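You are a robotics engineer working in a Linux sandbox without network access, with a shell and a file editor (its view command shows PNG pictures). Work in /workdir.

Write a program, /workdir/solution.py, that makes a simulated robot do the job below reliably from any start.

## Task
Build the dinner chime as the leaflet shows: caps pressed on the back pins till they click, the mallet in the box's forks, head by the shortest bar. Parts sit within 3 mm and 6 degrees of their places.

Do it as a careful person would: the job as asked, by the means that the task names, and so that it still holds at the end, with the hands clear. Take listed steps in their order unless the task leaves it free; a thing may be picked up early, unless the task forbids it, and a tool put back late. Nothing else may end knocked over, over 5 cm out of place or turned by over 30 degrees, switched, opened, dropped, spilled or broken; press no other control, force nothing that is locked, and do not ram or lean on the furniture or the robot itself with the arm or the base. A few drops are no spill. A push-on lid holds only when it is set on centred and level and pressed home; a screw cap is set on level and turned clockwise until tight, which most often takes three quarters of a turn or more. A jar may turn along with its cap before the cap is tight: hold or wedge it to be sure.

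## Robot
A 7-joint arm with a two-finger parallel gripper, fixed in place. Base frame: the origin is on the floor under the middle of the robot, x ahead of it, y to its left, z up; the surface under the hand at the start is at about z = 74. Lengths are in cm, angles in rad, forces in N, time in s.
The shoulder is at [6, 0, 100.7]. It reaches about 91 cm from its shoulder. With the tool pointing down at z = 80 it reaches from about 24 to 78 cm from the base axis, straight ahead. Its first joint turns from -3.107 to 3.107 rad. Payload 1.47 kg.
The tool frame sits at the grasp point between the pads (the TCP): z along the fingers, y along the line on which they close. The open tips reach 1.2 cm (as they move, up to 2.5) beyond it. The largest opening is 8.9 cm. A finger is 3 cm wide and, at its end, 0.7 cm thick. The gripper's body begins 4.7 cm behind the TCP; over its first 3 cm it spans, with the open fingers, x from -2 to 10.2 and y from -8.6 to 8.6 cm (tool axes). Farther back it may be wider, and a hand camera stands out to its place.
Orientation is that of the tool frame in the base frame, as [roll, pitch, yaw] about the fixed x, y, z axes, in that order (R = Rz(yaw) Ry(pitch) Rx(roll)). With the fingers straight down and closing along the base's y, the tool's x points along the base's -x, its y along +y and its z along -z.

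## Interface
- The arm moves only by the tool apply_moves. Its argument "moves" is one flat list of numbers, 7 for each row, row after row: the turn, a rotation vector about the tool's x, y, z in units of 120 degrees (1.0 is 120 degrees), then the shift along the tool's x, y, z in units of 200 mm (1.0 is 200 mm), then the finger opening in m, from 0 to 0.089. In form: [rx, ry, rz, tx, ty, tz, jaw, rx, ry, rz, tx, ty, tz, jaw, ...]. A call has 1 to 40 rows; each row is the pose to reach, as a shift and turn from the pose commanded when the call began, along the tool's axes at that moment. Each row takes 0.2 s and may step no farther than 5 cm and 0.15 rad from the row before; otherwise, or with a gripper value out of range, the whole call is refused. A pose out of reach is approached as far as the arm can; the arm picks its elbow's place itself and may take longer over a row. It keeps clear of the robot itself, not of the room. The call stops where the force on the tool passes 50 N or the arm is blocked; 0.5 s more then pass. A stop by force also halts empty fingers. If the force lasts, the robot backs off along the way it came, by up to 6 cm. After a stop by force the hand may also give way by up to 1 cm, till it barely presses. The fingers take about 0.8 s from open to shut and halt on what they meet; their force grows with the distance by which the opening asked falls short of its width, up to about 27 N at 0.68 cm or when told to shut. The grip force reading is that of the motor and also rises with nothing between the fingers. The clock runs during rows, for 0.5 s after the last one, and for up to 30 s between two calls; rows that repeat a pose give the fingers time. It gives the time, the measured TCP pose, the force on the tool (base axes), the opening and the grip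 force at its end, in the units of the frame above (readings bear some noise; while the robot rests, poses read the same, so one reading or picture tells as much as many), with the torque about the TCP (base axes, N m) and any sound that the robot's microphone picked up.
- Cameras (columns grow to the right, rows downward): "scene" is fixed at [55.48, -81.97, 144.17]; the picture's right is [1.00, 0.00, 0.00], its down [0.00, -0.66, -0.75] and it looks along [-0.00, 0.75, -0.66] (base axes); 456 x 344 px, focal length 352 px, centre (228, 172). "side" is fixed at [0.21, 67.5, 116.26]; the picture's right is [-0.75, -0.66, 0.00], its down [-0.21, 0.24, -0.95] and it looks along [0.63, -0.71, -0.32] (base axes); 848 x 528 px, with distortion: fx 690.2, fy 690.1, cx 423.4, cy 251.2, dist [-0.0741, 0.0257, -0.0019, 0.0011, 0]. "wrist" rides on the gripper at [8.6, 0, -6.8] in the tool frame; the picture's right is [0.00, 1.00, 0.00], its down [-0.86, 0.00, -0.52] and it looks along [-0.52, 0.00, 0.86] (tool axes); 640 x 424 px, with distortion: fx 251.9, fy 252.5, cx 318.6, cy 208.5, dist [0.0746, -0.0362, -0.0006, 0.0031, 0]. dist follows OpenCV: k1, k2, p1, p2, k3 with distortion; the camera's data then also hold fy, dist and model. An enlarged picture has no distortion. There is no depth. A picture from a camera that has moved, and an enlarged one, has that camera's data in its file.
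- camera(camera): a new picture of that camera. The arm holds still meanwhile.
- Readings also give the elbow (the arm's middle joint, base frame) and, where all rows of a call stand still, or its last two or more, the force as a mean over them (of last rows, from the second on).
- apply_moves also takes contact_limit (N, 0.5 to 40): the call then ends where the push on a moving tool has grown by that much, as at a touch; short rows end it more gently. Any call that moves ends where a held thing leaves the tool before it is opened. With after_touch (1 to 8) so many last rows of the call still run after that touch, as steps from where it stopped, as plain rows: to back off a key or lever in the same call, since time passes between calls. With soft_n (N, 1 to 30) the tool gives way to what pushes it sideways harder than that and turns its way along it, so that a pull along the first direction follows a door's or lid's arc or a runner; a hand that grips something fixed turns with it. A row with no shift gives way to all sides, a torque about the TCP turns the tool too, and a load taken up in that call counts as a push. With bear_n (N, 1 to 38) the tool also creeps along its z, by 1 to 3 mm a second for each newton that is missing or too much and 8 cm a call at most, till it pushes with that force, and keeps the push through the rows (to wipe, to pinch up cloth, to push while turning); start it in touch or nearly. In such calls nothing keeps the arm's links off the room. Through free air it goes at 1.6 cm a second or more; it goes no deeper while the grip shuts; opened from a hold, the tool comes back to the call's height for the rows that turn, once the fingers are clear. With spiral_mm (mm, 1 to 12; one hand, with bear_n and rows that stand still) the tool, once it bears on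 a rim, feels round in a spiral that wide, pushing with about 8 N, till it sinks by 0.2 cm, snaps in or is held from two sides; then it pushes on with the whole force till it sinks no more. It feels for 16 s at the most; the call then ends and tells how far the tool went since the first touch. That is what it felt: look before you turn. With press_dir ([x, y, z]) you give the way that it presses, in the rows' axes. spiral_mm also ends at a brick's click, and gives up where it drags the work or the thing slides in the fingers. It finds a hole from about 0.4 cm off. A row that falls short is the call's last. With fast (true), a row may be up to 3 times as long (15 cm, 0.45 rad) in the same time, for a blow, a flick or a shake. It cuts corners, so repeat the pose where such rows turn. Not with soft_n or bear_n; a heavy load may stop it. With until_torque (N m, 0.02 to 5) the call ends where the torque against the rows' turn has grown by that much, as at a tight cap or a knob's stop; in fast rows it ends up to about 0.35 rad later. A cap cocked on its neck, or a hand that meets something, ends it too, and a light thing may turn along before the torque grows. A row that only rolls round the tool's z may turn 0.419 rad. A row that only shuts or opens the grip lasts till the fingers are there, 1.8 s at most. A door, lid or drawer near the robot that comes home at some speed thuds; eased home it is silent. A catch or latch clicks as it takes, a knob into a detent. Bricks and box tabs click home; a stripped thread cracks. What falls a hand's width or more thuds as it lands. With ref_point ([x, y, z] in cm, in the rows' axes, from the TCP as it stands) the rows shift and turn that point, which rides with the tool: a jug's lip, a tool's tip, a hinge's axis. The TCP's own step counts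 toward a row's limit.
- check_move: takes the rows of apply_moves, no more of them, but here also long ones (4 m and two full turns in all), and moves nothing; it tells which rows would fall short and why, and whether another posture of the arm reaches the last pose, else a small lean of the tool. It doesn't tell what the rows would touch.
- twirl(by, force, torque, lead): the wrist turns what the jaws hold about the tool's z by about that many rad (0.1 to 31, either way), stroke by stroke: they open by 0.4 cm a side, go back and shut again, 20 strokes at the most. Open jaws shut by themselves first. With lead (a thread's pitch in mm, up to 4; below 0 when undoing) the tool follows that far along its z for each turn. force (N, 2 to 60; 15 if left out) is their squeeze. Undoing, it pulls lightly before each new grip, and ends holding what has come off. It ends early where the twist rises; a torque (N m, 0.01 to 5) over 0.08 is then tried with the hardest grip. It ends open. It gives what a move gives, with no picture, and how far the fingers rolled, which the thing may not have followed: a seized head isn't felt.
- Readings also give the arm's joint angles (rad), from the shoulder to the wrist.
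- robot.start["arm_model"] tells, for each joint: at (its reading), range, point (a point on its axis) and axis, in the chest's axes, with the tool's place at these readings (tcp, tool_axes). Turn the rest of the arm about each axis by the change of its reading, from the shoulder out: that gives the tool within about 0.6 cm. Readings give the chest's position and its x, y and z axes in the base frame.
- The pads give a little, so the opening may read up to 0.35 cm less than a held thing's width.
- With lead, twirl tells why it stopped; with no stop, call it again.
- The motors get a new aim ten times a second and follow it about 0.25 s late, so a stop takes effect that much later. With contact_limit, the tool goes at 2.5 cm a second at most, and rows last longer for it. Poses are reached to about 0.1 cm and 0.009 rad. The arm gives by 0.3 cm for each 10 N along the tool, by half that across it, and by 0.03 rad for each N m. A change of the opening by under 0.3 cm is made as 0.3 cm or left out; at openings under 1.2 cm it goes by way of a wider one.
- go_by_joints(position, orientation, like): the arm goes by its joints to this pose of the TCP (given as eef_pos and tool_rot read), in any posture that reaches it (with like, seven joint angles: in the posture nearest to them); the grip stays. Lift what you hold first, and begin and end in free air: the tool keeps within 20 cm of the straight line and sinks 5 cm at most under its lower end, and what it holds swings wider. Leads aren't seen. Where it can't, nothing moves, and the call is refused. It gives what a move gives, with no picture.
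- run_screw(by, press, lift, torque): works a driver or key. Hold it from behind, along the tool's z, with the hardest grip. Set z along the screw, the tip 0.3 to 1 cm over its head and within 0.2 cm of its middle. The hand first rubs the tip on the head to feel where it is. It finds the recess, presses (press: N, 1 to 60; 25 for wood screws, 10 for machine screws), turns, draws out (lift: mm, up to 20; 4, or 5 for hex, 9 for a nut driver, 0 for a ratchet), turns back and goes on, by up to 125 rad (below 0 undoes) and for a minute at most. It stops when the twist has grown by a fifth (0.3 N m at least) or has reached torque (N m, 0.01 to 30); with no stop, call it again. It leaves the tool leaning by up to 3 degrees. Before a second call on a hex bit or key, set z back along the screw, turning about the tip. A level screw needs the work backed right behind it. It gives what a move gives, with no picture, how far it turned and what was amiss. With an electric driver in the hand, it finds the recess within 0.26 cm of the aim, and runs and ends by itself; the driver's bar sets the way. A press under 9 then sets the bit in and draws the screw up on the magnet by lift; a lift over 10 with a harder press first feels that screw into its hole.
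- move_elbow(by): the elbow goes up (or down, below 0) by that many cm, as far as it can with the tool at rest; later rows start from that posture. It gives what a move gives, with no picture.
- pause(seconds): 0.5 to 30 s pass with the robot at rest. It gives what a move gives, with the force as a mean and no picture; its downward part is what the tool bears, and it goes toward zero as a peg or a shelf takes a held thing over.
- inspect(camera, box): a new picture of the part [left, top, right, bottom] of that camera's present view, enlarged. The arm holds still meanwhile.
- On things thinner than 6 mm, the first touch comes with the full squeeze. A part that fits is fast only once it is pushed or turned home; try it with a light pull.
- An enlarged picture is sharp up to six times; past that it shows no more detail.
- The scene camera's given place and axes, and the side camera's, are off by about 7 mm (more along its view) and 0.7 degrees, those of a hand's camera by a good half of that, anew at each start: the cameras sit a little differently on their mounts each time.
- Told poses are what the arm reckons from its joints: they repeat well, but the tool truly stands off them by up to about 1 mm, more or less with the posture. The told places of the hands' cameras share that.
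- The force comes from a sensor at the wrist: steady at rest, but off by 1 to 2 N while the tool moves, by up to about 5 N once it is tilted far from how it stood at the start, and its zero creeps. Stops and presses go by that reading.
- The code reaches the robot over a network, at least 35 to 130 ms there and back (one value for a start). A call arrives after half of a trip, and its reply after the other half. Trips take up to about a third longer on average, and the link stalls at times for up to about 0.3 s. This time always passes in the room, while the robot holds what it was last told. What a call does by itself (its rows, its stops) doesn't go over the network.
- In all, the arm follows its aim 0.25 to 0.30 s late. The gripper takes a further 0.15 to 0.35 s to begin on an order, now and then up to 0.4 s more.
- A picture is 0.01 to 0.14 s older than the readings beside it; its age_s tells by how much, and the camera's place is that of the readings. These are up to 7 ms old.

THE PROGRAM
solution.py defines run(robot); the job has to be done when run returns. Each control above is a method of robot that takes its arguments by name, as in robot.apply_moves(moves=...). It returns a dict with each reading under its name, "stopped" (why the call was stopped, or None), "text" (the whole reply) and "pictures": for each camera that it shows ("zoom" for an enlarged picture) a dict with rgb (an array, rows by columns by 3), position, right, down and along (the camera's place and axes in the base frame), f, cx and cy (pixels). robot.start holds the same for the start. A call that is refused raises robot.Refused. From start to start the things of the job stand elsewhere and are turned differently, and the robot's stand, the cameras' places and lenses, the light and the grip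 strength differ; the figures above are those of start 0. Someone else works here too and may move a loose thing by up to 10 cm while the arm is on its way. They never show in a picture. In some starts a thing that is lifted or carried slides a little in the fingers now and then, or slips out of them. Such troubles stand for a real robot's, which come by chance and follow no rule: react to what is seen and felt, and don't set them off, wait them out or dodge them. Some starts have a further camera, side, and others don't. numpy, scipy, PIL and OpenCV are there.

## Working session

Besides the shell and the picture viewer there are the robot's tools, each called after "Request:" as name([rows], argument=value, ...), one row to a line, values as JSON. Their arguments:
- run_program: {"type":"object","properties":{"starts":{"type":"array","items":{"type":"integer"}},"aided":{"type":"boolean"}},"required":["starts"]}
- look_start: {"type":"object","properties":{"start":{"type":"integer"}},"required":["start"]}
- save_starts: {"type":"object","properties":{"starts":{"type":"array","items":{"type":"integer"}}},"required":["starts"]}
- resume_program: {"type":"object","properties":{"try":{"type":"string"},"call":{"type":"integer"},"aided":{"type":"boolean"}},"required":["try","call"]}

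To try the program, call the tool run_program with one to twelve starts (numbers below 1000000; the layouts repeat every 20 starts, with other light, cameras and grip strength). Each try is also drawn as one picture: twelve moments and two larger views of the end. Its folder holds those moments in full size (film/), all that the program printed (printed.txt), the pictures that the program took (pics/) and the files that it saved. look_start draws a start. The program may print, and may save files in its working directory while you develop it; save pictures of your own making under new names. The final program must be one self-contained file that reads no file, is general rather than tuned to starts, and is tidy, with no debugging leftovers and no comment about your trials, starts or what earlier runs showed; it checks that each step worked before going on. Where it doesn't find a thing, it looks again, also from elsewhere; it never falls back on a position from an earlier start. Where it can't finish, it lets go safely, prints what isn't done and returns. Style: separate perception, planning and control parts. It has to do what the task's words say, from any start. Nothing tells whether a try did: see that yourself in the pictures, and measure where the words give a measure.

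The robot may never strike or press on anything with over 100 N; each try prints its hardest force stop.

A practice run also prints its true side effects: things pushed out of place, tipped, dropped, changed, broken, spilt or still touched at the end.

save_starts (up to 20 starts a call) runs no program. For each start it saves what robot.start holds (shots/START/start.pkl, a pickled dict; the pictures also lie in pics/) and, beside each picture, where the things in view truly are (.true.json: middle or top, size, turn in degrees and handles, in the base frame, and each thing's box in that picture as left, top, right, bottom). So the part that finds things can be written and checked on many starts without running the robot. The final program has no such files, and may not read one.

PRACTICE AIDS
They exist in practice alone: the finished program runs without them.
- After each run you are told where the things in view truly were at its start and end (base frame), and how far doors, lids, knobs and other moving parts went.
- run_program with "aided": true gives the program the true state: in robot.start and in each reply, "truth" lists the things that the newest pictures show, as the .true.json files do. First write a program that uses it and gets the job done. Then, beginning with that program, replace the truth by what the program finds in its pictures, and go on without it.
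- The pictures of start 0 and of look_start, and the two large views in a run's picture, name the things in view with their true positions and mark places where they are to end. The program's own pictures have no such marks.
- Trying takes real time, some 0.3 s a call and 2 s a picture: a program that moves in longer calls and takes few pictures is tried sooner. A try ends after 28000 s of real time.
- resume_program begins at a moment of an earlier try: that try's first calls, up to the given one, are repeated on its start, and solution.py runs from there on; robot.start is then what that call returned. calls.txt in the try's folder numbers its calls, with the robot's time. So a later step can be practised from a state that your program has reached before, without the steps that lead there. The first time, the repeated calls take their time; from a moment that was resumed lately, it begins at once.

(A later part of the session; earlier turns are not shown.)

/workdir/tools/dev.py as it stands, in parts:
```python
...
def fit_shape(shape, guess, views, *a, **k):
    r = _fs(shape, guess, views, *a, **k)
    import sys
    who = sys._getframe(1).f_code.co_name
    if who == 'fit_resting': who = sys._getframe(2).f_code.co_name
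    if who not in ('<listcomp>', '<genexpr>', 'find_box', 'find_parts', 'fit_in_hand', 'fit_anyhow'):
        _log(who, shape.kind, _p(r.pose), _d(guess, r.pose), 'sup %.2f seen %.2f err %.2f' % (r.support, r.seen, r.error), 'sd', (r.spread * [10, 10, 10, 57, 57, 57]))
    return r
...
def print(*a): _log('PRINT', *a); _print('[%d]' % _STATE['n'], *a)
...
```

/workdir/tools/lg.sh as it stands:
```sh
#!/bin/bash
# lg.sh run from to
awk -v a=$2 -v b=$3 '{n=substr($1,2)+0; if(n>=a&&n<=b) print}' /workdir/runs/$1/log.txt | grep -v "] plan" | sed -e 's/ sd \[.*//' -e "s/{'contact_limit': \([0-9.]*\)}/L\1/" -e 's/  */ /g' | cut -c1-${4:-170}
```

Request:
run_program(starts=[44,45,46], aided=true)

```text
start 44: the program ran to its end; ended at 1051 s after 794 calls; force stops 0; side effects: none; picture: runs/017_start44/film.png
truly, at the start (base frame, cm): sound box middle [52.9, -46.8, 77.5], turned -138.0 degrees; cushion strip middle [34.5, -64.4, 74.5], turned 130.0 degrees; cushion strip middle [24.8, -31.6, 74.5], turned -118.0 degrees; longest chime bar middle [63.0, -17.0, 75.7], turned -142.0 degrees; long chime bar middle [71.8, -10.1, 75.7], turned -142.0 degrees; short chime bar middle [58.6, -20.5, 75.7], turned -142.0 degrees; shortest chime bar middle [67.4, -13.6, 75.7], turned -142.0 degrees; mallet middle [26.0, -79.5, 76.5], turned -84.0 degrees; pin cap middle [13.3, -62.6, 74.8], turned 78.0 degrees; pin cap middle [29.0, -50.5, 74.8], turned 0.0 degrees; pin cap middle [21.1, -55.5, 74.8], turned -26.0 degrees; pin cap middle [40.9, -77.7, 74.8], turned -156.0 degrees; mallet holder middle [26.0, -79.2, 75.6], turned -84.0 degrees
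truly, at the end (base frame, cm): sound box middle [52.9, -46.8, 77.5], turned -138.0 degrees; cushion strip middle [50.9, -44.7, 78.9], turned -133.0 degrees; cushion strip middle [56.8, -51.2, 78.9], turned 36.0 degrees; longest chime bar middle [60.1, -42.2, 79.7], turned -138.0 degrees; long chime bar middle [55.9, -46.1, 79.7], turned -138.0 degrees; short chime bar middle [51.8, -49.8, 79.7], turned -138.0 degrees; shortest chime bar middle [47.7, -53.5, 79.7], turned -138.0 degrees; mallet middle [45.5, -38.8, 80.3], turned -138.0 degrees; pin cap middle [59.1, -49.5, 81.0], turned 144.0 degrees; pin cap middle [63.6, -46.2, 81.0], turned -149.0 degrees; pin cap middle [54.6, -52.9, 81.0], turned 23.0 degrees; pin cap middle [50.0, -56.2, 81.0], turned -124.0 degrees; leaflet middle [68.8, -67.7, 87.3], turned -130.0 degrees; bar rest middle [65.3, -15.3, 74.7], turned -142.0 degrees
[100] short bar: it slipped out of the fingers
[161] cap of the longest bar: it slipped out of the fingers
solution.py:1860: UserWarning: Gimbal lock detected. Setting third angle to zero since it is not possible to uniquely determine all angles.
  r = f(*a, **k); show(r, *a, **k); return r
[354] cap of the longest bar: the part could not be taken
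[553] cap of the longest bar: the part could not be taken
[633] cap of the long bar: it slipped out of the fingers
[683] cap of the short bar: it slipped out of the fingers
[735] cap of the shortest bar: it slipped out of the fingers
[794] The dinner chime is built.
t 1051 calls 794 done 11

start 45: the program ran to its end; ended at 1743 s after 1157 calls; force stops 0; side effects: chime cap on the floor; picture: runs/017_start45/film.png
truly, at the start (base frame, cm): sound box middle [66.9, -9.3, 77.5], turned 3.0 degrees; cushion strip middle [40.1, -21.2, 74.5], turned 111.0 degrees; cushion strip middle [74.6, -26.9, 74.5], turned 0.0 degrees; longest chime bar middle [52.2, 18.1, 75.7], turned -104.0 degrees; long chime bar middle [55.0, 29.0, 75.7], turned -104.0 degrees; short chime bar middle [50.9, 12.7, 75.7], turned -104.0 degrees; shortest chime bar middle [53.6, 23.5, 75.7], turned -104.0 degrees; mallet middle [53.8, -43.6, 76.5], turned 7.0 degrees; pin cap middle [59.1, -31.2, 74.8], turned -69.0 degrees; pin cap middle [54.0, -36.1, 74.8], turned -66.0 degrees; pin cap middle [59.5, -38.3, 74.8], turned -87.0 degrees; pin cap middle [73.9, -39.8, 74.8], turned -107.0 degrees; bar rest middle [52.9, 20.8, 74.7], turned -104.0 degrees
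truly, at the end (base frame, cm): sound box middle [67.0, -9.3, 77.5], turned 3.0 degrees; cushion strip middle [66.7, -3.5, 78.9], turned 177.0 degrees; cushion strip middle [67.1, -12.3, 78.9], turned 8.0 degrees; longest chime bar middle [58.6, -8.2, 79.7], turned -177.0 degrees; long chime bar middle [64.2, -7.9, 79.7], turned -177.0 degrees; short chime bar middle [69.7, -7.8, 79.7], turned -178.0 degrees; shortest chime bar middle [75.3, -7.5, 79.7], turned 3.0 degrees; mallet middle [53.8, -43.6, 76.5], turned 7.0 degrees; pin cap middle [58.3, -3.0, 81.0], turned -42.0 degrees; pin cap middle [-20.4, -37.0, 0.8], turned -119.0 degrees; pin cap middle [63.9, -3.3, 81.0], turned 124.0 degrees; pin cap middle [69.5, -3.6, 81.0], turned 30.0 degrees
[166] cap of the longest bar: it slipped out of the fingers
solution.py:1860: UserWarning: Gimbal lock detected. Setting third angle to zero since it is not possible to uniquely determine all angles.
  r = f(*a, **k); show(r, *a, **k); return r
[409] cap of the longest bar: the part could not be taken
[649] cap of the longest bar: the part could not be taken
[704] cap of the longest bar: it slipped out of the fingers
[744] cap of the long bar: it slipped out of the fingers
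[905] cap of the short bar: it slipped out of the fingers
[1025] cap of the shortest bar: no cap was found
[1047] cap of the shortest bar: no cap was found
[1069] cap of the shortest bar: no cap was found
[1091] cap of the shortest bar: no cap was found
[1113] cap of the shortest bar: no cap was found
[1135] cap of the shortest bar: no cap was found
[1157] cap of the shortest bar: no cap was found
[1157] Not done (the cap of the shortest bar could not be seated): cap of the shortest bar, mallet
t 1742 calls 1157 done 9

start 46: the program ran to its end; ended at 1552 s after 1070 calls; force stops 0; side effects: none; picture: runs/017_start46/film.png
truly, at the start (base frame, cm): sound box middle [61.7, -8.9, 77.5], turned -88.0 degrees; cushion strip middle [61.6, -25.2, 74.5], turned 0.0 degrees; cushion strip middle [51.3, -30.5, 74.5], turned -7.0 degrees; longest chime bar middle [54.6, 18.7, 75.7], turned -123.0 degrees; long chime bar middle [60.7, 28.0, 75.7], turned -123.0 degrees; short chime bar middle [51.5, 14.0, 75.7], turned -123.0 degrees; shortest chime bar middle [57.7, 23.3, 75.7], turned -123.0 degrees; mallet middle [67.7, -47.5, 76.5], turned -16.0 degrees; pin cap middle [56.1, -41.0, 74.8], turned -108.0 degrees; pin cap middle [57.6, -37.1, 74.8], turned -30.0 degrees; pin cap middle [71.5, -30.7, 74.8], turned -94.0 degrees; pin cap middle [81.0, -26.5, 74.8], turned -87.0 degrees; bar rest middle [56.1, 21.0, 74.7], turned -123.0 degrees
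truly, at the end (base frame, cm): sound box middle [61.7, -8.9, 77.5], turned -88.0 degrees; cushion strip middle [58.8, -9.0, 78.9], turned 97.0 degrees; cushion strip middle [67.6, -8.8, 78.9], turned 86.0 degrees; longest chime bar middle [63.0, -0.4, 79.7], turned -88.0 degrees; long chime bar middle [63.2, -6.0, 79.7], turned -89.0 degrees; short chime bar middle [63.3, -11.6, 79.7], turned -88.0 degrees; shortest chime bar middle [63.5, -17.2, 79.7], turned -88.0 degrees; mallet middle [50.8, -9.2, 80.3], turned -88.0 degrees; pin cap middle [67.0, -17.1, 81.0], turned 144.0 degrees; pin cap middle [68.2, -0.3, 81.0], turned 9.0 degrees; pin cap middle [67.8, -5.9, 81.0], turned -66.0 degrees; pin cap middle [67.4, -11.5, 81.0], turned -75.0 degrees; leaflet middle [89.9, -1.1, 87.3], turned -89.0 degrees; bar rest middle [56.1, 21.0, 74.7], turned -123.0 degrees
[141] cap of the longest bar: it slipped out of the fingers
[192] cap of the long bar: it slipped out of the fingers
[241] cap of the short bar: it slipped out of the fingers
solution.py:1860: UserWarning: Gimbal lock detected. Setting third angle to zero since it is not possible to uniquely determine all angles.
  r = f(*a, **k); show(r, *a, **k); return r
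[407] cap of the shortest bar: it slipped out of the fingers
[627] cap of the shortest bar: the part could not be taken
[837] cap of the shortest bar: the part could not be taken
[1070] The dinner chime is built.
t 1552 calls 1070 done 11
```

```bash
cd /workdir && cat tools/story.py; python tools/story.py 017_start44 160 360 | cut -c1-190 | head -90
```

```text
import sys,re
a,b=int(sys.argv[2]),int(sys.argv[3]); out=[]
for l in open('/workdir/runs/%s/log.txt'%sys.argv[1]):
    m=re.match(r'\[(\d+) \d+s\]\s+(.*)',l)
    if not m or not a<=int(m[1])<=b: continue
    n,s=m[1],m[2]
    if s.startswith('anyhow'):
        g=re.match(r'anyhow \((\S+) (\S+) (\S+)\|.*tilt (\S+) sup (\S+)',s); out.append('\n%s fit(%s %s %s t%s s%s)'%(n,*g.groups()))
    elif re.match(r'TRUE [a-z ]+ \[.*yaw',s): out.append(re.sub(r'TRUE [a-z ]+ ','T',s).replace(', ',' ').replace('tilt ','t').replace('yaw ','y'))
    elif s.startswith('plan') and 'None' not in s:
        g=re.search(r"'c([\d.]+)', array\(\[\s*(\S+)\s*,\s*(\S+)\s*,\s*(\S+)\s*\]\), 't(\S+) ",s); out.append('P(c%s l%.0f t%s)'%(g[1],float(g[3]),g[5]))
    elif s.startswith('--') and 'examine' not in s: out.append(s[3:]+n)
    elif s.startswith('-- examine'): out.append('ex')
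    elif s.startswith(('PRINT','=====','FORCED')): out.append('\n%s %s'%(n,s[:70]))
    elif 'TOUCH' in s: out.append('T!')
    elif 'out of reach' in s: out.append('OOR!')
    elif s.startswith('go_by'): out.append('J')
    elif 'spiral' in s: out.append('SPIRAL')
    elif 'bear_n' in s: out.append('bear')
    elif 'snap' in s: out.append('snap')
    elif re.match(r'apply 1 .* o 0\.\d+ g 2',s): out.append('empty')
print(' '.join(out))

161 PRINT cap of the longest bar: it slipped out of the fingers ex 
176 fit(59.47 -45.60 79.27 t84 s0.80) T[59.5 -45.7 79.2] t87 y-122.0 P(c15.2 l35 t-75) take176 T! ex 
200 fit(59.45 -45.59 79.24 t84 s0.77) T[59.5 -45.7 79.2] t87 y-122.0 P(c14.9 l-0 t16) take200 T! ex 
224 fit(59.46 -45.62 79.26 t84 s0.79) T[59.5 -45.7 79.2] t87 y-122.0 P(c16.6 l-0 t105) take224 T! ex 
248 fit(59.46 -45.62 79.25 t84 s0.79) T[59.5 -45.7 79.2] t87 y-122.0 P(c16.5 l0 t-164) take248 T! ex 
274 fit(59.47 -45.62 79.22 t84 s0.78) T[59.5 -45.7 79.2] t87 y-122.0 P(c16.1 l24 t16) take274 T! ex 
298 fit(59.47 -45.61 79.27 t84 s0.78) T[59.5 -45.7 79.2] t87 y-122.0 P(c17.4 l45 t16) take298 T! ex 
322 fit(59.46 -45.60 79.26 t84 s0.78) T[59.5 -45.7 79.2] t87 y-122.0 P(c17.5 l55 t-75) take322 T! ex 
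346 fit(59.47 -45.62 79.25 t84 s0.80) T[59.5 -45.7 79.2] t87 y-122.0 P(c17.7 l-7 t-74) take346 T! 
354 PRINT cap of the longest bar: the part could not be taken ex
```

```bash
cd /workdir && tools/lg.sh 017_start44 176 188 230; python tools/story.py 017_start44 360 640 | cut -c1-170
```

```text
[176 279s] lumps [(array([ 59.41, -45.55, 79.31]), 108)]
[176 279s] fit_from cap (59.39 -45.54 79.50|-4.5 7.1 -0.3) <-0.02 0.01 0.20|-4.5 7.1 0.0> sup 0.29 seen 1.00 err 0.78
[176 279s] aligned cap (59.38 -45.52 79.56|-4.5 7.1 -0.3) <-0.01 0.02 0.06|0.0 0.0 -0.0> sup 0.46 seen 1.00 err 0.66
[176 279s] aligned cap (59.30 -45.47 79.70|-4.5 7.1 -0.3) <-0.11 0.06 0.18|-0.0 0.0 -0.0> sup 0.57 seen 1.00 err 0.67
[176 279s] aligned cap (59.47 -45.59 79.41|-4.5 7.1 -0.3) <0.09 -0.04 -0.09|-0.0 -0.0 0.0> sup 0.25 seen 1.00 err 0.61
[176 279s] fit_from cap (59.39 -45.54 79.52|-4.7 6.8 -0.3) <0.00 -0.00 0.01|-0.2 -0.3 -0.0> sup 0.41 seen 1.00 err 0.76
[176 279s] aligned cap (59.39 -45.52 79.58|-4.7 6.8 -0.3) <-0.01 0.02 0.07|0.0 0.0 -0.0> sup 0.49 seen 1.00 err 0.71
[176 279s] aligned cap (59.30 -45.47 79.70|-4.7 6.8 -0.3) <-0.11 0.06 0.17|0.0 0.0 -0.0> sup 0.60 seen 1.00 err 0.67
[176 279s] aligned cap (59.49 -45.58 79.36|-4.7 6.8 -0.3) <0.12 -0.03 -0.14|0.0 -0.0 0.0> sup 0.24 seen 1.00 err 0.80
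[176 279s] fit_from cap (59.39 -45.54 79.54|-3.5 7.6 -0.3) <-0.00 0.01 0.03|1.3 0.8 -0.0> sup 0.44 seen 1.00 err 0.65
[176 279s] fit_from cap (59.35 -45.57 79.21|174.5 6.3 -0.3) <-0.06 0.02 0.09|-5.5 -6.4 -0.0> sup 0.35 seen 1.00 err 0.73
[176 279s] aligned cap (59.35 -45.54 79.26|174.5 6.3 -0.3) <-0.00 -0.02 -0.05|0.0 -0.0 0.0> sup 0.47 seen 1.00 err 0.65
[176 279s] aligned cap (59.28 -45.51 79.38|174.5 6.4 -0.3) <-0.09 -0.05 -0.16|0.0 -0.0 -0.0> sup 0.67 seen 1.00 err 0.74
[176 279s] aligned cap (59.45 -45.61 79.07|174.5 6.3 -0.3) <0.12 0.02 0.14|0.0 0.0 -0.0> sup 0.21 seen 1.00 err 0.72
[176 279s] fit_from cap (59.34 -45.57 79.22|174.3 7.5 -0.4) <-0.01 0.00 -0.01|-0.1 -1.2 0.0> sup 0.41 seen 1.00 err 0.71
[176 279s] aligned cap (59.35 -45.53 79.28|174.3 7.5 -0.4) <-0.00 -0.03 -0.06|0.0 -0.0 0.0> sup 0.48 seen 1.00 err 0.70
[176 279s] aligned cap (59.26 -45.50 79.40|174.3 7.5 -0.4) <-0.11 -0.05 -0.17|0.0 -0.0 -0.0> sup 0.68 seen 1.00 err 0.77
[176 279s] aligned cap (59.45 -45.64 79.08|174.3 7.5 -0.4) <0.12 0.05 0.13|0.0 0.0 -0.0> sup 0.19 seen 1.00 err 0.70
[176 279s] fit_from cap (59.33 -45.57 79.24|174.3 9.0 -0.6) <-0.01 0.00 -0.01|0.0 -1.5 -0.0> sup 0.44 seen 1.00 err 0.65
[176 279s] fit_from cap (59.46 -45.59 79.31|12.2 85.3 -12.1) <-0.00 -0.04 0.05|24.3 -4.7 0.0> sup 0.49 seen 1.00 err 0.75
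[176 279s] aligned cap (59.45 -45.61 79.23|12.2 85.3 -12.1) <0.08 -0.02 -0.00|-0.0 0.0 -0.0> sup 0.69 seen 1.00 err 0.58
[176 279s] aligned cap (59.51 -45.66 79.11|12.2 85.3 -12.1) <0.20 -0.05 0.06|-0.0 -0.0 0.0> sup 0.80 seen 1.00 err 0.83
[176 279s] aligned cap (59.54 -45.54 79.13|12.2 85.3 -12.1) <0.18 0.08 0.04|0.0 -0.0 0.0> sup 0.67 seen 1.00 err 0.69
[176 279s] fit_from cap (59.46 -45.60 79.29|10.1 84.3 -14.5) <0.02 -0.00 0.00|0.3 -1.1 -0.0> sup 0.74 seen 1.00 err 0.73
[176 279s] aligned cap (59.44 -45.64 79.17|10.1 84.3 -14.5) <0.12 -0.05 -0.01|-0.0 0.0 -0.0> sup 0.68 seen 1.00 err 0.63
[176 279s] aligned cap (59.48 -45.64 79.16|10.1 84.3 -14.5) <0.13 -0.04 0.03|-0.0 -0.0 0.0> sup 0.77 seen 1.00 err 0.72
[176 279s] aligned cap (59.52 -45.56 79.20|10.2 84.3 -14.5) <0.09 0.05 0.03|0.0 0.0 0.0> sup 0.76 seen 1.00 err 0.71
[176 279s] fit_from cap (59.47 -45.60 79.27|9.7 84.2 -14.6) <0.01 -0.00 0.00|-0.3 -0.1 -0.0> sup 0.80 seen 1.00 err 0.71
[176 279s] fit_from cap (59.44 -45.62 79.32|171.3 84.0 -141.3) <-0.01 -0.08 -0.01|-17.3 6.0 -0.0> sup 0.10 seen 1.00 err 0.76
[176 279s] aligned cap (59.37 -45.63 79.24|171.3 84.0 -141.3) <0.09 0.05 -0.05|0.0 0.0 0.0> sup 0.12 seen 1.00 err 0.76
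[176 279s] aligned cap (59.42 -45.65 79.37|171.3 84.0 -141.3) <-0.05 -0.00 -0.04|0.0 -0.0 -0.0> sup 0.29 seen 1.00 err 0.68
[176 279s] aligned cap (59.50 -45.62 79.23|171.3 84.0 -141.3) <0.08 -0.04 0.05|0.0 -0.0 -0.0> sup 0.25 seen 1.00 err 0.69
[176 279s] fit_from cap (59.44 -45.60 79.42|162.5 83.8 -141.0) <-0.11 0.02 -0.00|-9.2 0.2 0.0> sup 0.22 seen 1.00 err 0.71
[176 279s] aligned cap (59.33 -45.60 79.42|162.5 83.8 -141.0) <0.01 0.09 -0.05|-0.0 -0.0 -0.0> sup 0.30 seen 1.00 err 0.50
[176 279s] aligned cap (59.48 -45.67 79.39|162.5 83.8 -141.0) <0.04 -0.07 -0.03|-0.0 0.0 0.0> sup 0.33 seen 1.00 err 0.74
[176 279s] aligned cap (59.53 -45.57 79.28|162.5 83.8 -141.0) <0.13 -0.06 0.09|-0.0 0.0 0.0> sup 0.29 seen 1.00 err 0.80
[176 279s] fit_from cap (59.45 -45.58 79.39|164.9 79.6 -132.5) <0.03 -0.00 0.03|-5.9 4.4 0.0> sup 0.37 seen 1.00 err 0.55
[176 279s] fit_from cap (59.43 -45.53 79.30|177.1 85.4 -117.2) <0.00 -0.01 0.03|-5.7 4.6 0.0> sup 0.12 seen 1.00 err 0.77
[176 279s] aligned cap (59.43 -45.39 79.28|177.1 85.4 -117.2) <0.02 0.06 0.12|0.0 0.0 0.0> sup 0.46 seen 1.00 err 0.75
[176 279s] aligned cap (59.54 -45.68 78.86|177.2 85.4 -117.2) <0.45 -0.16 -0.05|0.0 0.0 -0.0> sup 0.32 seen 1.00 err 0.72
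[176 279s] aligned cap (59.55 -45.47 79.33|177.2 85.4 -117.2) <-0.04 -0.08 0.10|0.0 -0.0 -0.0> sup 0.33 seen 1.00 err 0.80
[176 279s] fit_from cap (59.44 -45.53 79.32|179.0 83.9 -116.6) <-0.02 -0.00 0.00|1.4 1.6 0.0> sup 0.42 seen 1.00 err 0.72
[176 279s] aligned cap (59.43 -45.41 79.25|179.0 83.9 -116.6) <0.06 0.06 0.11|0.0 0.0 0.0> sup 0.45 seen 1.00 err 0.69
[176 279s] aligned cap (59.50 -45.64 79.02|179.1 83.9 -116.6) <0.30 -0.10 -0.05|0.0 0.0 0.0> sup 0.52 seen 1.00 err 0.73
[176 279s] aligned cap (59.55 -45.46 79.40|179.0 83.9 -116.6) <-0.09 -0.07 0.10|0.0 -0.0 0.0> sup 0.51 seen 1.00 err 0.80
[176 279s] fit_from cap (59.44 -45.53 79.34|179.3 82.2 -116.5) <-0.02 0.00 -0.00|0.1 1.6 0.0> sup 0.42 seen 1.00 err 0.68
[176 279s] fit_from cap (59.41 -45.50 79.36|-170.7 75.7 -99.3) <-0.05 0.00 0.05|18.4 14.4 0.0> sup 0.17 seen 1.00 err 0.72
[176 279s] aligned cap (59.35 -45.52 79.15|-170.7 75.6 -99.3) <0.20 0.06 0.02|-0.0 0.0 -0.0> sup 0.32 seen 1.00 err 0.70
[176 279s] aligned cap (59.32 -45.49 79.46|-170.7 75.7 -99.3) <-0.10 0.08 -0.04|0.0 0.0 -0.0> sup 0.17 seen 1.00 err 0.75
[176 279s] aligned cap (59.54 -45.42 79.22|-170.7 75.7 -99.3) <0.11 -0.10 0.15|0.0 -0.0 -0.0> sup 0.15 seen 1.00 err 0.84
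[176 279s] fit_from cap (59.44 -45.47 79.38|-165.4 73.7 -100.8) <-0.03 -0.03 0.03|6.9 2.0 -0.0> sup 0.44 seen 1.00 err 0.70
[176 279s] aligned cap (59.41 -45.44 79.33|-165.4 73.7 -100.8) <0.04 0.04 0.03|-0.0 0.0 -0.0> sup 0.56 seen 1.00 err 0.62
[176 279s] aligned cap (59.49 -45.61 79.15|-165.3 73.7 -100.8) <0.26 -0.08 -0.03|-0.0 -0.0 -0.0> sup 0.33 seen 1.00 err 0.76
[176 279s] aligned cap (59.53 -45.45 79.47|-165.3 73.7 -100.8) <-0.09 -0.08 0.04|0.0 0.0 -0.0> sup 0.42 seen 1.00 err 0.59
[176 279s] fit_from cap (59.45 -45.46 79.36|-163.9 74.6 -99.9) <0.01 0.00 0.02|0.6 -0.9 -0.0> sup 0.42 seen 1.00 err 0.59
[176 279s] fit_from cap (59.32 -45.54 79.26|-12.6 81.7 132.7) <0.05 0.08 0.05|-25.2 -8.4 0.0> sup 0.23 seen 1.00 err 0.75
[176 279s] aligned cap (59.29 -45.61 79.05|-12.6 81.7 132.7) <0.20 0.08 -0.04|-0.0 0.0 -0.0> sup 0.27 seen 1.00 err 0.73
[176 279s] aligned cap (59.35 -45.57 79.10|-12.6 81.7 132.7) <0.15 0.01 -0.07|-0.0 -0.0 -0.0> sup 0.38 seen 1.00 err 0.66
[176 279s] aligned cap (59.36 -45.52 79.21|-12.6 81.7 132.7) <0.05 -0.04 -0.03|-0.0 0.0 -0.0> sup 0.21 seen 1.00 err 0.75
[176 279s] fit_from cap (59.31 -45.55 79.27|-23.0 83.0 129.6) <-0.00 0.01 0.00|-7.3 1.3 -0.0> sup 0.42 seen 1.00 err 0.67
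[176 279s] aligned cap (59.28 -45.62 79.05|-23.1 83.0 129.5) <0.21 0.09 -0.03|-0.0 0.0 0.0> sup 0.40 seen 1.00 err 0.70
[176 279s] aligned cap (59.23 -45.48 79.40|-23.0 83.0 129.6) <-0.12 -0.02 0.12|-0.0 -0.0 0.0> sup 0.61 seen 1.00 err 0.63
[176 279s] aligned cap (59.37 -45.51 79.24|-23.0 83.0 129.6) <0.03 -0.06 -0.04|-0.0 0.0 -0.0> sup 0.37 seen 1.00 err 0.79
[176 279s] fit_from cap (59.36 -45.57 79.24|-67.1 86.8 88.0) <0.02 -0.00 -0.05|-2.6 5.1 -0.0> sup 0.53 seen 1.00 err 0.63
[176 279s] fit_from cap (59.36 -45.56 79.24|-1.3 87.0 151.5) <0.07 0.03 0.04|-2.8 -3.0 0.0> sup 0.36 seen 1.00 err 0.66
[176 279s] aligned cap (59.34 -45.59 79.15|-1.3 87.0 151.5) <0.08 0.04 0.00|-0.0 0.0 0.0> sup 0.56 seen 1.00 err 0.63
[176 279s] aligned cap (59.27 -45.52 79.32|-1.3 87.0 151.5) <-0.07 0.01 0.10|-0.0 -0.0 0.0> sup 0.55 seen 1.00 err 0.55
[176 279s] aligned cap (59.44 -45.51 79.16|-1.3 87.0 151.5) <0.07 -0.08 -0.05|-0.0 0.0 -0.0> sup 0.31 seen 1.00 err 0.64
[176 279s] fit_from cap (59.42 -45.59 79.23|-179.7 84.8 -24.9) <0.00 -0.00 -0.07|-2.1 8.2 -0.0> sup 0.50 seen 1.00 err 0.70
[176 279s] aligned cap (59.32 -45.59 79.14|-179.7 84.8 -24.9) <0.08 0.05 0.10|-0.0 -0.0 -0.0> sup 0.25 seen 1.00 err 0.75
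[176 279s] aligned cap (59.35 -45.57 79.25|-179.7 84.8 -24.9) <-0.03 0.01 0.07|-0.0 0.0 -0.0> sup 0.54 seen 1.00 err 0.67
[176 279s] aligned cap (59.50 -45.56 79.22|-179.7 84.8 -24.9) <0.01 -0.05 -0.06|0.0 0.0 -0.0> sup 0.51 seen 1.00 err 0.59
[176 279s] fit_from cap (59.45 -45.59 79.22|180.0 82.2 -24.9) <0.01 -0.00 -0.02|-0.3 2.6 -0.0> sup 0.50 seen 1.00 err 0.63
[176 279s] fit_from cap (59.36 -45.55 79.27|11.6 87.4 168.1) <0.04 -0.00 0.05|23.5 -2.6 -0.0> sup 0.25 seen 1.00 err 0.70
[176 279s] aligned cap (59.33 -45.62 79.09|11.6 87.4 168.1) <0.18 0.08 -0.00|0.0 -0.0 0.0> sup 0.40 seen 1.00 err 0.58
[176 279s] aligned cap (59.31 -45.55 79.23|11.6 87.4 168.1) <0.04 0.02 0.04|0.0 -0.0 -0.0> sup 0.48 seen 1.00 err 0.63
[176 279s] aligned cap (59.37 -45.55 79.35|11.6 87.4 168.1) <-0.07 0.00 -0.01|-0.0 0.0 -0.0> sup 0.56 seen 1.00 err 0.54
[176 279s] fit_from cap (59.37 -45.55 79.26|20.9 88.4 176.0) <0.01 0.00 -0.01|1.3 1.0 -0.0> sup 0.49 seen 1.00 err 0.63
[176 279s] aligned cap (59.35 -45.60 79.14|20.8 88.4 176.0) <0.12 0.06 -0.00|0.0 -0.0 0.0> sup 0.52 seen 1.00 err 0.59
[176 279s] aligned cap (59.29 -45.53 79.31|20.9 88.4 176.0) <-0.05 0.01 0.09|0.0 -0.0 -0.0> sup 0.52 seen 1.00 err 0.61
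[176 279s] aligned cap (59.41 -45.54 79.26|20.9 88.4 176.0) <-0.01 -0.03 -0.03|-0.0 0.0 -0.0> sup 0.49 seen 1.00 err 0.65
[176 279s] fit_from cap (59.39 -45.56 79.25|112.3 89.4 -93.0) <0.01 -0.00 -0.02|0.5 1.7 0.0> sup 0.52 seen 1.00 err 0.60
[176 279s] fit_from cap (59.36 -45.61 79.12|-10.0 81.1 -140.0) <0.18 0.03 0.08|-20.0 -8.9 0.0> sup 0.16 seen 1.00 err 0.74
[176 279s] aligned cap (59.26 -45.66 79.01|-10.0 81.1 -140.0) <0.13 -0.04 0.08|-0.0 -0.0 -0.0> sup 0.22 seen 1.00 err 0.76
[176 279s] aligned cap (59.35 -45.59 78.99|-10.0 81.1 -140.0) <0.13 -0.02 -0.03|0.0 0.0 -0.0> sup 0.28 seen 1.00 err 0.69
[176 279s] aligned cap (59.46 -45.62 78.95|-10.0 81.1 -140.0) <0.16 0.09 -0.09|-0.0 -0.0 -0.0> sup 0.20 seen 1.00 err 0.62
[176 279s] fit_from cap (59.37 -45.67 79.11|-22.0 80.1 -138.2) <0.01 0.04 0.03|-13.8 -1.1 -0.0> sup 0.36 seen 1.00 err 0.63
[176 279s] aligned cap (59.29 -45.68 79.17|-22.0 80.1 -138.2) <-0.04 -0.07 0.05|0.0 0.0 -0.0> sup 0.51 seen 1.00 err 0.60
[176 279s] aligned cap (59.39 -45.66 78.90|-22.0 80.1 -138.2) <0.20 0.03 -0.05|-0.0 -0.0 -0.0> sup 0.48 seen 1.00 err 0.51
[176 279s] aligned cap (59.43 -45.77 79.17|-22.0 80.1 -138.2) <-0.05 0.10 0.07|0.0 0.0 -0.0> sup 0.31 seen 1.00 err 0.62
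[176 279s] fit_from cap (59.37 -45.67 79.12|-22.7 80.4 -138.9) <-0.01 0.00 -0.00|0.0 0.3 -0.0> sup 0.45 seen 1.00 err 0.64
[176 279s] fit_from cap (59.36 -45.67 79.22|0.8 76.1 -120.8) <0.09 0.01 0.13|1.6 -13.9 0.0> sup 0.22 seen 1.00 err 0.76
[176 279s] aligned cap (59.25 -45.67 79.00|0.8 76.1 -120.8) <0.22 -0.09 0.00|-0.0 -0.0 -0.0> sup 0.31 seen 1.00 err 0.75
[176 279s] aligned cap (59.36 -45.70 79.16|0.8 76.1 -120.8) <0.07 0.01 0.01|0.0 0.0 -0.0> sup 0.35 seen 1.00 err 0.62
[176 279s] aligned cap (59.43 -45.76 79.18|0.8 76.1 -120.8) <0.04 0.11 0.03|-0.0 -0.0 0.0> sup 0.39 seen 1.00 err 0.67
[176 279s] fit_from cap (59.37 -45.67 79.14|-3.3 75.2 -120.7) <0.08 0.01 -0.03|-4.2 -1.0 -0.0> sup 0.27 seen 1.00 err 0.69
[176 279s] aligned cap (59.29 -45.64 79.02|-3.3 75.2 -120.7) <0.12 -0.09 -0.02|-0.0 -0.0 -0.0> sup 0.35 seen 1.00 err 0.77
[176 279s] aligned cap (59.48 -45.78 78.63|-3.3 75.2 -120.7) <0.49 0.15 -0.09|-0.0 0.0 0.0> sup 0.28 seen 1.00 err 0.80
[176 279s] aligned cap (59.45 -45.76 79.16|-3.3 75.2 -120.7) <-0.01 0.11 0.04|-0.0 0.0 0.0> sup 0.33 seen 1.00 err 0.59
[176 279s] fit_from cap (59.39 -45.65 79.08|-8.2 81.5 -123.9) <0.05 0.00 -0.04|-1.7 6.4 -0.0> sup 0.41 seen 1.00 err 0.60
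[176 279s] fit_from cap (59.43 -45.57 79.34|10.0 78.7 -99.9) <-0.04 0.02 0.02|19.8 -11.4 0.0> sup 0.17 seen 1.00 err 0.85
[176 279s] aligned cap (59.33 -45.58 79.28|10.0 78.7 -99.9) <0.07 -0.09 0.03|0.0 -0.0 -0.0> sup 0.27 seen 1.00 err 0.78
[176 279s] aligned cap (59.42 -45.59 79.28|10.0 78.7 -99.9) <0.07 -0.00 0.01|0.0 0.0 0.0> sup 0.37 seen 1.00 err 0.84
[176 279s] aligned cap (59.55 -45.56 79.22|10.0 78.7 -99.9) <0.11 0.10 -0.06|0.0 0.0 0.0> sup 0.28 seen 1.00 err 0.73
[176 279s] fit_from cap (59.42 -45.59 79.36|17.7 80.7 -97.1) <-0.01 -0.00 0.03|5.0 2.1 -0.0> sup 0.42 seen 1.00 err 0.58
[176 279s] aligned cap (59.33 -45.62 79.36|17.7 80.7 -97.1) <0.01 -0.07 0.06|0.0 -0.0 0.0> sup 0.48 seen 1.00 err 0.62
[176 279s] aligned cap (59.48 -45.65 79.11|17.7 80.8 -97.1) <0.25 0.07 -0.01|-0.0 0.0 0.0> sup 0.54 seen 1.00 err 0.63
[176 279s] aligned cap (59.43 -45.74 79.33|17.7 80.7 -97.1) <0.05 0.07 0.12|0.0 0.0 -0.0> sup 0.35 seen 1.00 err 0.75
[176 279s] fit_from cap (59.42 -45.60 79.35|20.4 81.7 -95.0) <0.01 0.00 0.01|0.6 1.0 0.0> sup 0.44 seen 1.00 err 0.69
[176 279s] fit_from cap (59.40 -45.56 79.37|167.0 88.2 133.2) <-0.07 -0.01 0.01|-26.2 1.8 -0.0> sup 0.22 seen 1.00 err 0.75
[176 279s] aligned cap (59.36 -45.56 79.33|167.0 88.2 133.2) <0.05 -0.02 -0.04|-0.0 0.0 0.0> sup 0.34 seen 1.00 err 0.78
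[176 279s] aligned cap (59.55 -45.70 79.00|166.9 88.2 133.2) <0.36 -0.03 0.21|-0.0 -0.0 0.0> sup 0.33 seen 1.00 err 0.73
[176 279s] aligned cap (59.45 -45.58 79.32|166.9 88.2 133.2) <0.05 0.01 0.05|-0.0 -0.0 -0.0> sup 0.25 seen 1.00 err 0.78
[176 279s] fit_from cap (59.45 -45.59 79.30|5.7 86.9 -20.6) <0.07 0.00 0.06|-7.5 -4.8 0.0> sup 0.48 seen 1.00 err 0.66
[176 279s] aligned cap (59.43 -45.61 79.22|5.7 86.9 -20.6) <0.09 -0.02 -0.02|-0.0 0.0 -0.0> sup 0.63 seen 1.00 err 0.62
[176 279s] aligned cap (59.53 -45.68 79.07|5.7 86.9 -20.6) <0.24 -0.05 0.10|-0.0 -0.0 0.0> sup 0.69 seen 1.00 err 0.71
[176 279s] aligned cap (59.54 -45.53 79.11|5.6 86.9 -20.6) <0.20 0.09 0.04|0.0 -0.0 0.0> sup 0.60 seen 1.00 err 0.75
[176 279s] fit_from cap (59.47 -45.60 79.29|2.9 85.9 -21.7) <0.02 -0.00 0.02|-1.7 -0.9 -0.0> sup 0.72 seen 1.00 err 0.60
[176 279s] fit_from cap (59.45 -45.59 79.31|-2.3 87.5 -27.3) <-0.00 -0.01 0.05|-5.0 -2.5 0.0> sup 0.56 seen 1.00 err 0.65
[176 279s] aligned cap (59.44 -45.60 79.25|-2.3 87.5 -27.3) <0.06 -0.01 -0.01|-0.0 0.0 -0.0> sup 0.63 seen 1.00 err 0.54
[176 279s] aligned cap (59.51 -45.66 79.13|-2.3 87.5 -27.3) <0.18 -0.04 0.08|0.0 -0.0 0.0> sup 0.70 seen 1.00 err 0.72
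[176 279s] aligned cap (59.55 -45.52 79.08|-2.3 87.5 -27.3) <0.23 0.10 0.05|0.0 -0.0 0.0> sup 0.50 seen 1.00 err 0.65
[176 279s] fit_from cap (59.46 -45.60 79.28|-1.4 85.0 -26.1) <0.03 -0.00 0.01|-0.3 -2.5 0.0> sup 0.69 seen 1.00 err 0.69
[176 279s] aligned cap (59.45 -45.62 79.20|-1.4 85.0 -26.1) <0.07 -0.02 -0.00|-0.0 0.0 -0.0> sup 0.72 seen 1.00 err 0.62
[176 279s] aligned cap (59.50 -45.66 79.12|-1.4 85.0 -26.1) <0.16 -0.04 0.05|-0.0 -0.0 0.0> sup 0.79 seen 1.00 err 0.79
[176 279s] aligned cap (59.53 -45.55 79.17|-1.4 85.0 -26.1) <0.11 0.07 0.03|0.0 -0.0 0.0> sup 0.72 seen 1.00 err 0.71
[176 279s] fit_from cap (59.46 -45.60 79.25|-1.4 83.7 -25.7) <0.03 -0.00 0.01|-0.4 -1.4 0.0> sup 0.80 seen 1.00 err 0.68
[176 279s] anyhow (59.47 -45.60 79.27|9.7 84.2 -14.6) tilt 84 sup 0.80 seen 1.00 err 0.71
[176 279s] TRUE pin cap [59.5, -45.7, 79.2] tilt 87 yaw -122.0
[176 279s] -- take
[177 288s] apply 12 [59.88, -44.73, 86.97] F [0.2, -0.4, -0.3] o 4.88 g 0.1 J -0.0 1.1 -0.6 1.2 1.7 e115 
[178 288s] update 178 n 5
[179 288s] follow cap (59.49 -45.56 79.28|-0.0 -0.0 -0.3) <0.03 0.04 0.00|-0.0 -0.0 -0.3> sup 0.63 seen 1.00 err 0.62
[180 290s] apply 8 L6.0 [59.96, -44.64, 84.44] F [0.3, -0.2, 0.2] o 2.88 g 0.1 J -0.0 1.1 -0.6 1.1 1.8 e114 
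[181 290s] update 181 n 5
[181 290s] follow cap (59.58 -45.60 79.28|-0.0 -0.0 0.3) <0.08 -0.04 0.00|-0.0 -0.0 0.3> sup 0.98 seen 1.00 err 0.34
[182 291s] apply 2 L6.0 [60.03, -44.75, 83.85] F [0.2, 0.0, 0.1] o 2.88 g 0.0 J -0.0 1.1 -0.7 1.1 1.8 e114 
[183 293s] apply 8 L4.0 [60.07, -44.81, 82.89] F [0.0, -0.2, 0.6] o 2.88 g 0.1 J -0.0 1.1 -0.7 1.1 1.8 e114 stopped in row 6: TOUCH
[184 294s] apply 1 [60.08, -44.8, 82.9] F [0.1, -0.3, 0.7] o 2.88 g 0.0 J -0.0 1.1 -0.7 1.1 1.8 e114 
[184 294s] -- examine cap [ 59.58 -45.6 79.28]
[185 295s] apply 2 [60.0, -44.74, 86.96] F [0.1, -0.3, -0.1] o 2.88 g 0.1 J -0.0 1.1 -0.6 1.2 1.8 e115 
[186 298s] apply 13 [49.69, -48.98, 92.15] F [0.1, -0.2, 0.1] o 8.88 g 0.0 J 0.6 1.8 -0.3 0.5 0.0 e125 
[188 300s] apply 6 [47.03, -35.03, 92.15] F [0.5, -0.5, 0.1] o 8.88 g 0.2 J 0.7 2.3 -0.1 0.3 0.1 e130 

370 fit(59.46 -45.61 79.28 t84 s0.82) T[59.5 -45.7 79.2] t87 y-122.0 P(c18.1 l12 t-74) take370 T! ex 
394 fit(59.46 -45.60 79.28 t84 s0.81) T[59.5 -45.7 79.2] t87 y-122.0 P(c18.3 l45 t-59) take394 T! ex 
418 fit(59.47 -45.61 79.28 t84 s0.79) T[59.5 -45.7 79.2] t87 y-122.0 P(c19.1 l-0 t16) take418 T! ex 
442 fit(59.46 -45.60 79.26 t84 s0.80) T[59.5 -45.7 79.2] t87 y-122.0 P(c18.6 l35 t31) take442 T! ex 
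466 fit(59.46 -45.61 79.26 t84 s0.81) T[59.5 -45.7 79.2] t87 y-122.0 P(c19.0 l24 t16) take466 T! ex 
490 fit(59.46 -45.62 79.28 t84 s0.83) T[59.5 -45.7 79.2] t87 y-122.0 P(c19.1 l35 t-75) take490 T! ex 
514 fit(59.46 -45.61 79.27 t84 s0.81) T[59.5 -45.7 79.2] t87 y-122.0 P(c19.4 l35 t1) take514 T! ex 
538 fit(59.47 -45.62 79.25 t84 s0.80) T[59.5 -45.7 79.2] t87 y-122.0 P(c20.1 l24 t-89) take538 put_down547 T! 
553 PRINT cap of the longest bar: the part could not be taken ex 
568 fit(29.04 -50.54 74.87 t95 s0.65) T[29.1 -50.6 74.8] t90 y-62.0 P(c2.9 l-7 t92) take568 put_down577 T! ex 
598 fit(28.72 -50.19 74.93 t0 s0.97) T[28.7 -50.3 74.8] t0 y-166.0 P(c0.1 l15 t6) take598 seat607 T! press_home616 snap 
620 ===== cap of the long bar table_z 73.98 P(c2.3 l42 t6) P(c0.0 l15 t-7) P(c0.0 l15 t-0) take620 seat630 
631 FORCED DROP 11 
633 PRINT cap of the long bar: it slipped out of the fingers ex
```

```bash
cd /workdir && sed -i "s/'fit_in_hand', 'fit_anyhow')/'fit_in_hand', 'fit_anyhow', 'fit_from', 'aligned')/" tools/dev.py && cat > /tmp/sl.py <<'E'
import glob,re,os
for f in sorted(glob.glob('/workdir/runs/*/log.txt')):
    L=open(f).read().split('\n')
    for i,l in enumerate(L):
        if 'slipped out' in l and 'PRINT' in l:
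            if any('FORCED' in x for x in L[max(i-8,0):i]): continue
            prev=[x for x in L[max(i-40,0):i] if re.search(r'\]\s+apply',x)][-2:]
            nxt=[x for x in L[i:i+400] if 'TRUE' in x and 'yaw' in x][:1]
            print(f.split('/')[-2], l[:50], '|', ' >> '.join(re.sub(r' F \[.*? o ',' o ',re.sub(r' J .*?e\d+','',p.split('apply')[1]))[:80] for p in prev), '|', nxt[0].split('TRUE')[1] if nxt else '')
E
python /tmp/sl.py
```

```text
009_start41 [205 330s] PRINT cap of the shortest bar: it slipp |  4  [75.89, -35.83, 86.94] o 1.6 g 28.0  >>  11  [73.45, -19.1, 87.03] o 0.0 g 22.9 heard: thud / stopped in row 6: the held | 
009_start44 [180 292s] PRINT cap of the short bar: it slipped  |  4  [13.19, -62.4, 86.91] o 1.55 g 20.6  >>  18  [22.6, -62.64, 87.02] o 0.0 g 16.4 heard: thud / stopped in row 4: the held | 
009_start44 [190 309s] PRINT cap of the short bar: it slipped  |  4  [40.42, -76.81, 87.03] o 1.6 g 20.6  >>  12  [53.74, -51.99, 87.02] o 0.0 g 16.3 stopped in row 12: the held thing left  | 
009_start45 [212 348s] PRINT cap of the shortest bar: it slipp |  3  [73.63, -39.86, 86.97] o 1.55 g 27.5  >>  15  [76.63, -20.34, 87.1] o 0.0 g 22.6 stopped in row 8: the held thing left th | 
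009_start50 [222 339s] PRINT cap of the shortest bar: it slipp |  4  [69.47, -37.15, 79.65] o 1.6 g 27.8  >>  4  [69.53, -37.12, 86.91] o 0.0 g 22.7 stopped in row 4: the held thing left th | 
016_start41 [281 432s] PRINT cap of the long bar: it slipped o |  4  [47.49, -25.2, 86.98] o 1.6 g 27.9  >>  15  [56.41, -19.79, 87.0] o 0.0 g 22.5 stopped in row 4: the held thing left th |  pin cap [55.6, -25.3, 74.8] tilt 87 yaw -43.0
016_start49 [49 85s] PRINT front cushion strip: it slipped out |  4  [60.54, -17.33, 86.88] o 1.72 g 28.1  >>  19  [61.37, -12.38, 86.91] o 0.0 g 22.2 heard: thud / stopped in row 4: the hel |  cushion strip [59.1, -15.3, 74.5] tilt 0 yaw -171.0
016_start49 [80 130s] PRINT front cushion strip: it slipped ou |  3  [60.69, 4.99, 84.33] o 1.72 g 27.7  >>  18 {'contact_limit': 4.0} [60.68, 4.98, 83.62] o 0.0 g 22.5 stopped in row 4: t |  cushion strip [61.1, 2.8, 78.9] tilt 0 yaw -82.0
016_start49 [563 885s] PRINT cap of the shortest bar: it slipp |  10  [65.36, -24.66, 86.94] o 1.55 g 28.2  >>  17 {'contact_limit': 4.0} [65.32, -24.61, 82.97] o 0.0 g 22.5 stopped in row 8: |  pin cap [57.8, -33.3, 74.8] tilt 87 yaw 151.0
017_start44 [100 176s] PRINT short bar: it slipped out of the  |  1  [58.56, -20.36, 77.37] o 3.2 g 20.8  >>  6 {'contact_limit': 10.0} [58.64, -20.34, 79.4] o 0.0 g 17.1 stopped in row 5:  |  short chime bar [58.7, -20.4, 75.7] tilt 0 yaw -142.0
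017_start45 [704 1071s] PRINT cap of the longest bar: it slipp |  5 {'contact_limit': 10.0} [43.62, -29.31, 79.37] o 1.55 g 28.1  >>  4  [43.62, -29.34, 87.03] o 0.27 g 9.3  |  pin cap [70.8, -23.4, 74.8] tilt 90 yaw -77.0
```

```bash
cd /workdir && python tools/story.py 017_start45 650 1030 | cut -c1-210; python tools/story.py 017_start46 400 1070 | cut -c1-150 | awk 'NR<6 || NR>16'
```

```text
664 fit(43.59 -28.97 74.88 t88 s0.81) T[43.5 -28.9 74.8] t90 y-128.0 P(c8.0 l-0 t-0) take664 put_down673 T! ex 
694 fit(43.26 -29.15 74.92 t85 s0.73) T[43.2 -29.0 74.8] t87 y-121.0 P(c8.0 l-0 t-1) take694 put_down703 
704 PRINT cap of the longest bar: it slipped out of the fingers ex P(c0.0 l15 t-14) P(c0.0 l15 t-24) P(c0.4 l30 t1) take710 seat719 T! press_home728 T! T! 
732 ===== cap of the long bar table_z 74.07 P(c0.0 l15 t-24) P(c0.4 l30 t1) take732 seat741 
742 FORCED DROP 3 
744 PRINT cap of the long bar: it slipped out of the fingers ex 
759 fit(71.00 -23.48 74.92 t93 s0.68) T[70.8 -23.4 74.8] t90 y-77.0 P(c9.3 l12 t-56) take759 put_down768 T! ex 
789 fit(43.07 -29.05 74.89 t85 s0.71) T[43.0 -28.9 74.8] t87 y-46.0 P(c2.2 l65 t92) take789 empty ex 
814 fit(44.83 -27.67 74.87 t88 s0.70) T[44.7 -27.5 74.8] t87 y176.0 P(c2.2 l65 t-62) take814 empty ex 
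839 fit(44.25 -29.52 74.92 t88 s0.74) T[44.1 -29.4 74.8] t90 y-50.0 P(c2.4 l-14 t-101) take839 put_down848 T! ex 
871 fit(43.07 -29.24 74.97 t0 s0.96) T[43.0 -29.1 74.8] t0 y88.0 P(c0.0 l8 t8) take871 seat880 T! bear press_home890 T! 
893 ===== cap of the short bar table_z 74.07 P(c0.4 l30 t0) take893 seat902 
903 FORCED DROP 0 
905 PRINT cap of the short bar: it slipped out of the fingers ex 
920 fit(74.41 -40.96 74.98 t86 s0.66) T[74.3 -40.9 74.8] t87 y-136.0 P(c8.7 l35 t-24) take920 put_down929 T! ex 
950 fit(43.25 -29.25 74.84 t85 s0.65) T[43.2 -29.2 74.8] t87 y-166.0 P(c2.3 l-14 t-45) take950 put_down959 T! ex 
981 fit(43.19 -29.15 74.91 t0 s0.95) T[43.1 -29.1 74.8] t0 y-10.0 P(c0.0 l8 t8) take981 seat990 T! press_home999 T! T! 
1003 ===== cap of the shortest bar table_z 74.07 
1025 PRINT cap of the shortest bar: no cap was found
seat404 
405 FORCED DROP 5 
407 PRINT cap of the shortest bar: it slipped out of the fingers ex 
422 fit(71.03 -23.98 74.83 t88 s0.73) T[70.9 -23.9 74.8] t90 y-150.0 P(c9.5 l12 t-38) take422 put_down431 T! ex 
452 fit(55.56 -31.12 74.88 t86 s0.78) T[55.5 -31.1 74.8] t87 y-120.0 P(c8.0 l-0 t1) take452 put_down461 T! ex 
742 fit(55.60 -31.15 74.84 t86 s0.67) T[55.5 -31.1 74.8] t90 y-122.0 P(c8.0 l-0 t0) take742 put_down751 T! ex 
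772 fit(55.81 -30.77 74.86 t86 s0.66) T[55.7 -30.7 74.8] t90 y-123.0 P(c8.0 l-0 t-1) take772 put_down781 T! ex 
802 fit(55.63 -31.13 74.83 t87 s0.64) T[55.5 -31.1 74.8] t90 y-122.0 P(c0.0 l15 t2) take804 ex 
822 fit(55.62 -31.12 74.87 t86 s0.67) T[55.5 -31.1 74.8] t90 y-122.0 P(c8.0 l-0 t1) take822 put_down831 T! 
837 PRINT cap of the shortest bar: the part could not be taken ex 
852 fit(55.67 -31.10 74.86 t86 s0.67) T[55.6 -31.1 74.8] t90 y-123.0 P(c8.0 l-0 t-0) take852 put_down861 T! ex 
882 fit(55.63 -31.19 74.84 t86 s0.79) T[55.5 -31.2 74.8] t87 y-122.0 P(c8.0 l-0 t-1) take882 put_down891 T! ex 
912 fit(55.63 -31.06 74.85 t86 s0.80) T[55.5 -31.0 74.8] t87 y-122.0 P(c8.0 l-0 t-1) take912 put_down921 T! ex 
942 fit(55.48 -31.03 74.86 t86 s0.78) T[55.4 -31.0 74.8] t87 y-120.0 P(c8.0 l-0 t1) take942 put_down951 T! ex 
972 fit(55.62 -31.02 74.86 t86 s0.77) T[55.5 -31.0 74.8] t87 y-122.0 P(c8.0 l-0 t-1) take972 ex 
993 fit(47.14 -32.77 74.83 t89 s0.72) T[47.0 -32.7 74.8] t87 y-94.0 P(c3.3 l-14 t-145) take993 put_down1003 T! ex 
1026 fit(55.49 -31.13 74.95 t0 s0.95) T[55.4 -31.1 74.8] t0 y132.0 P(c0.0 l15 t2) take1026 seat1035 T! press_home1044 snap 
1048 ===== mallet table_z 73.96 P(c1.2 l22 t23) take1048 seat1057 T! true_up_mallet1066 confirm1066 check1068 
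1070 PRINT The dinner chime is built.
```

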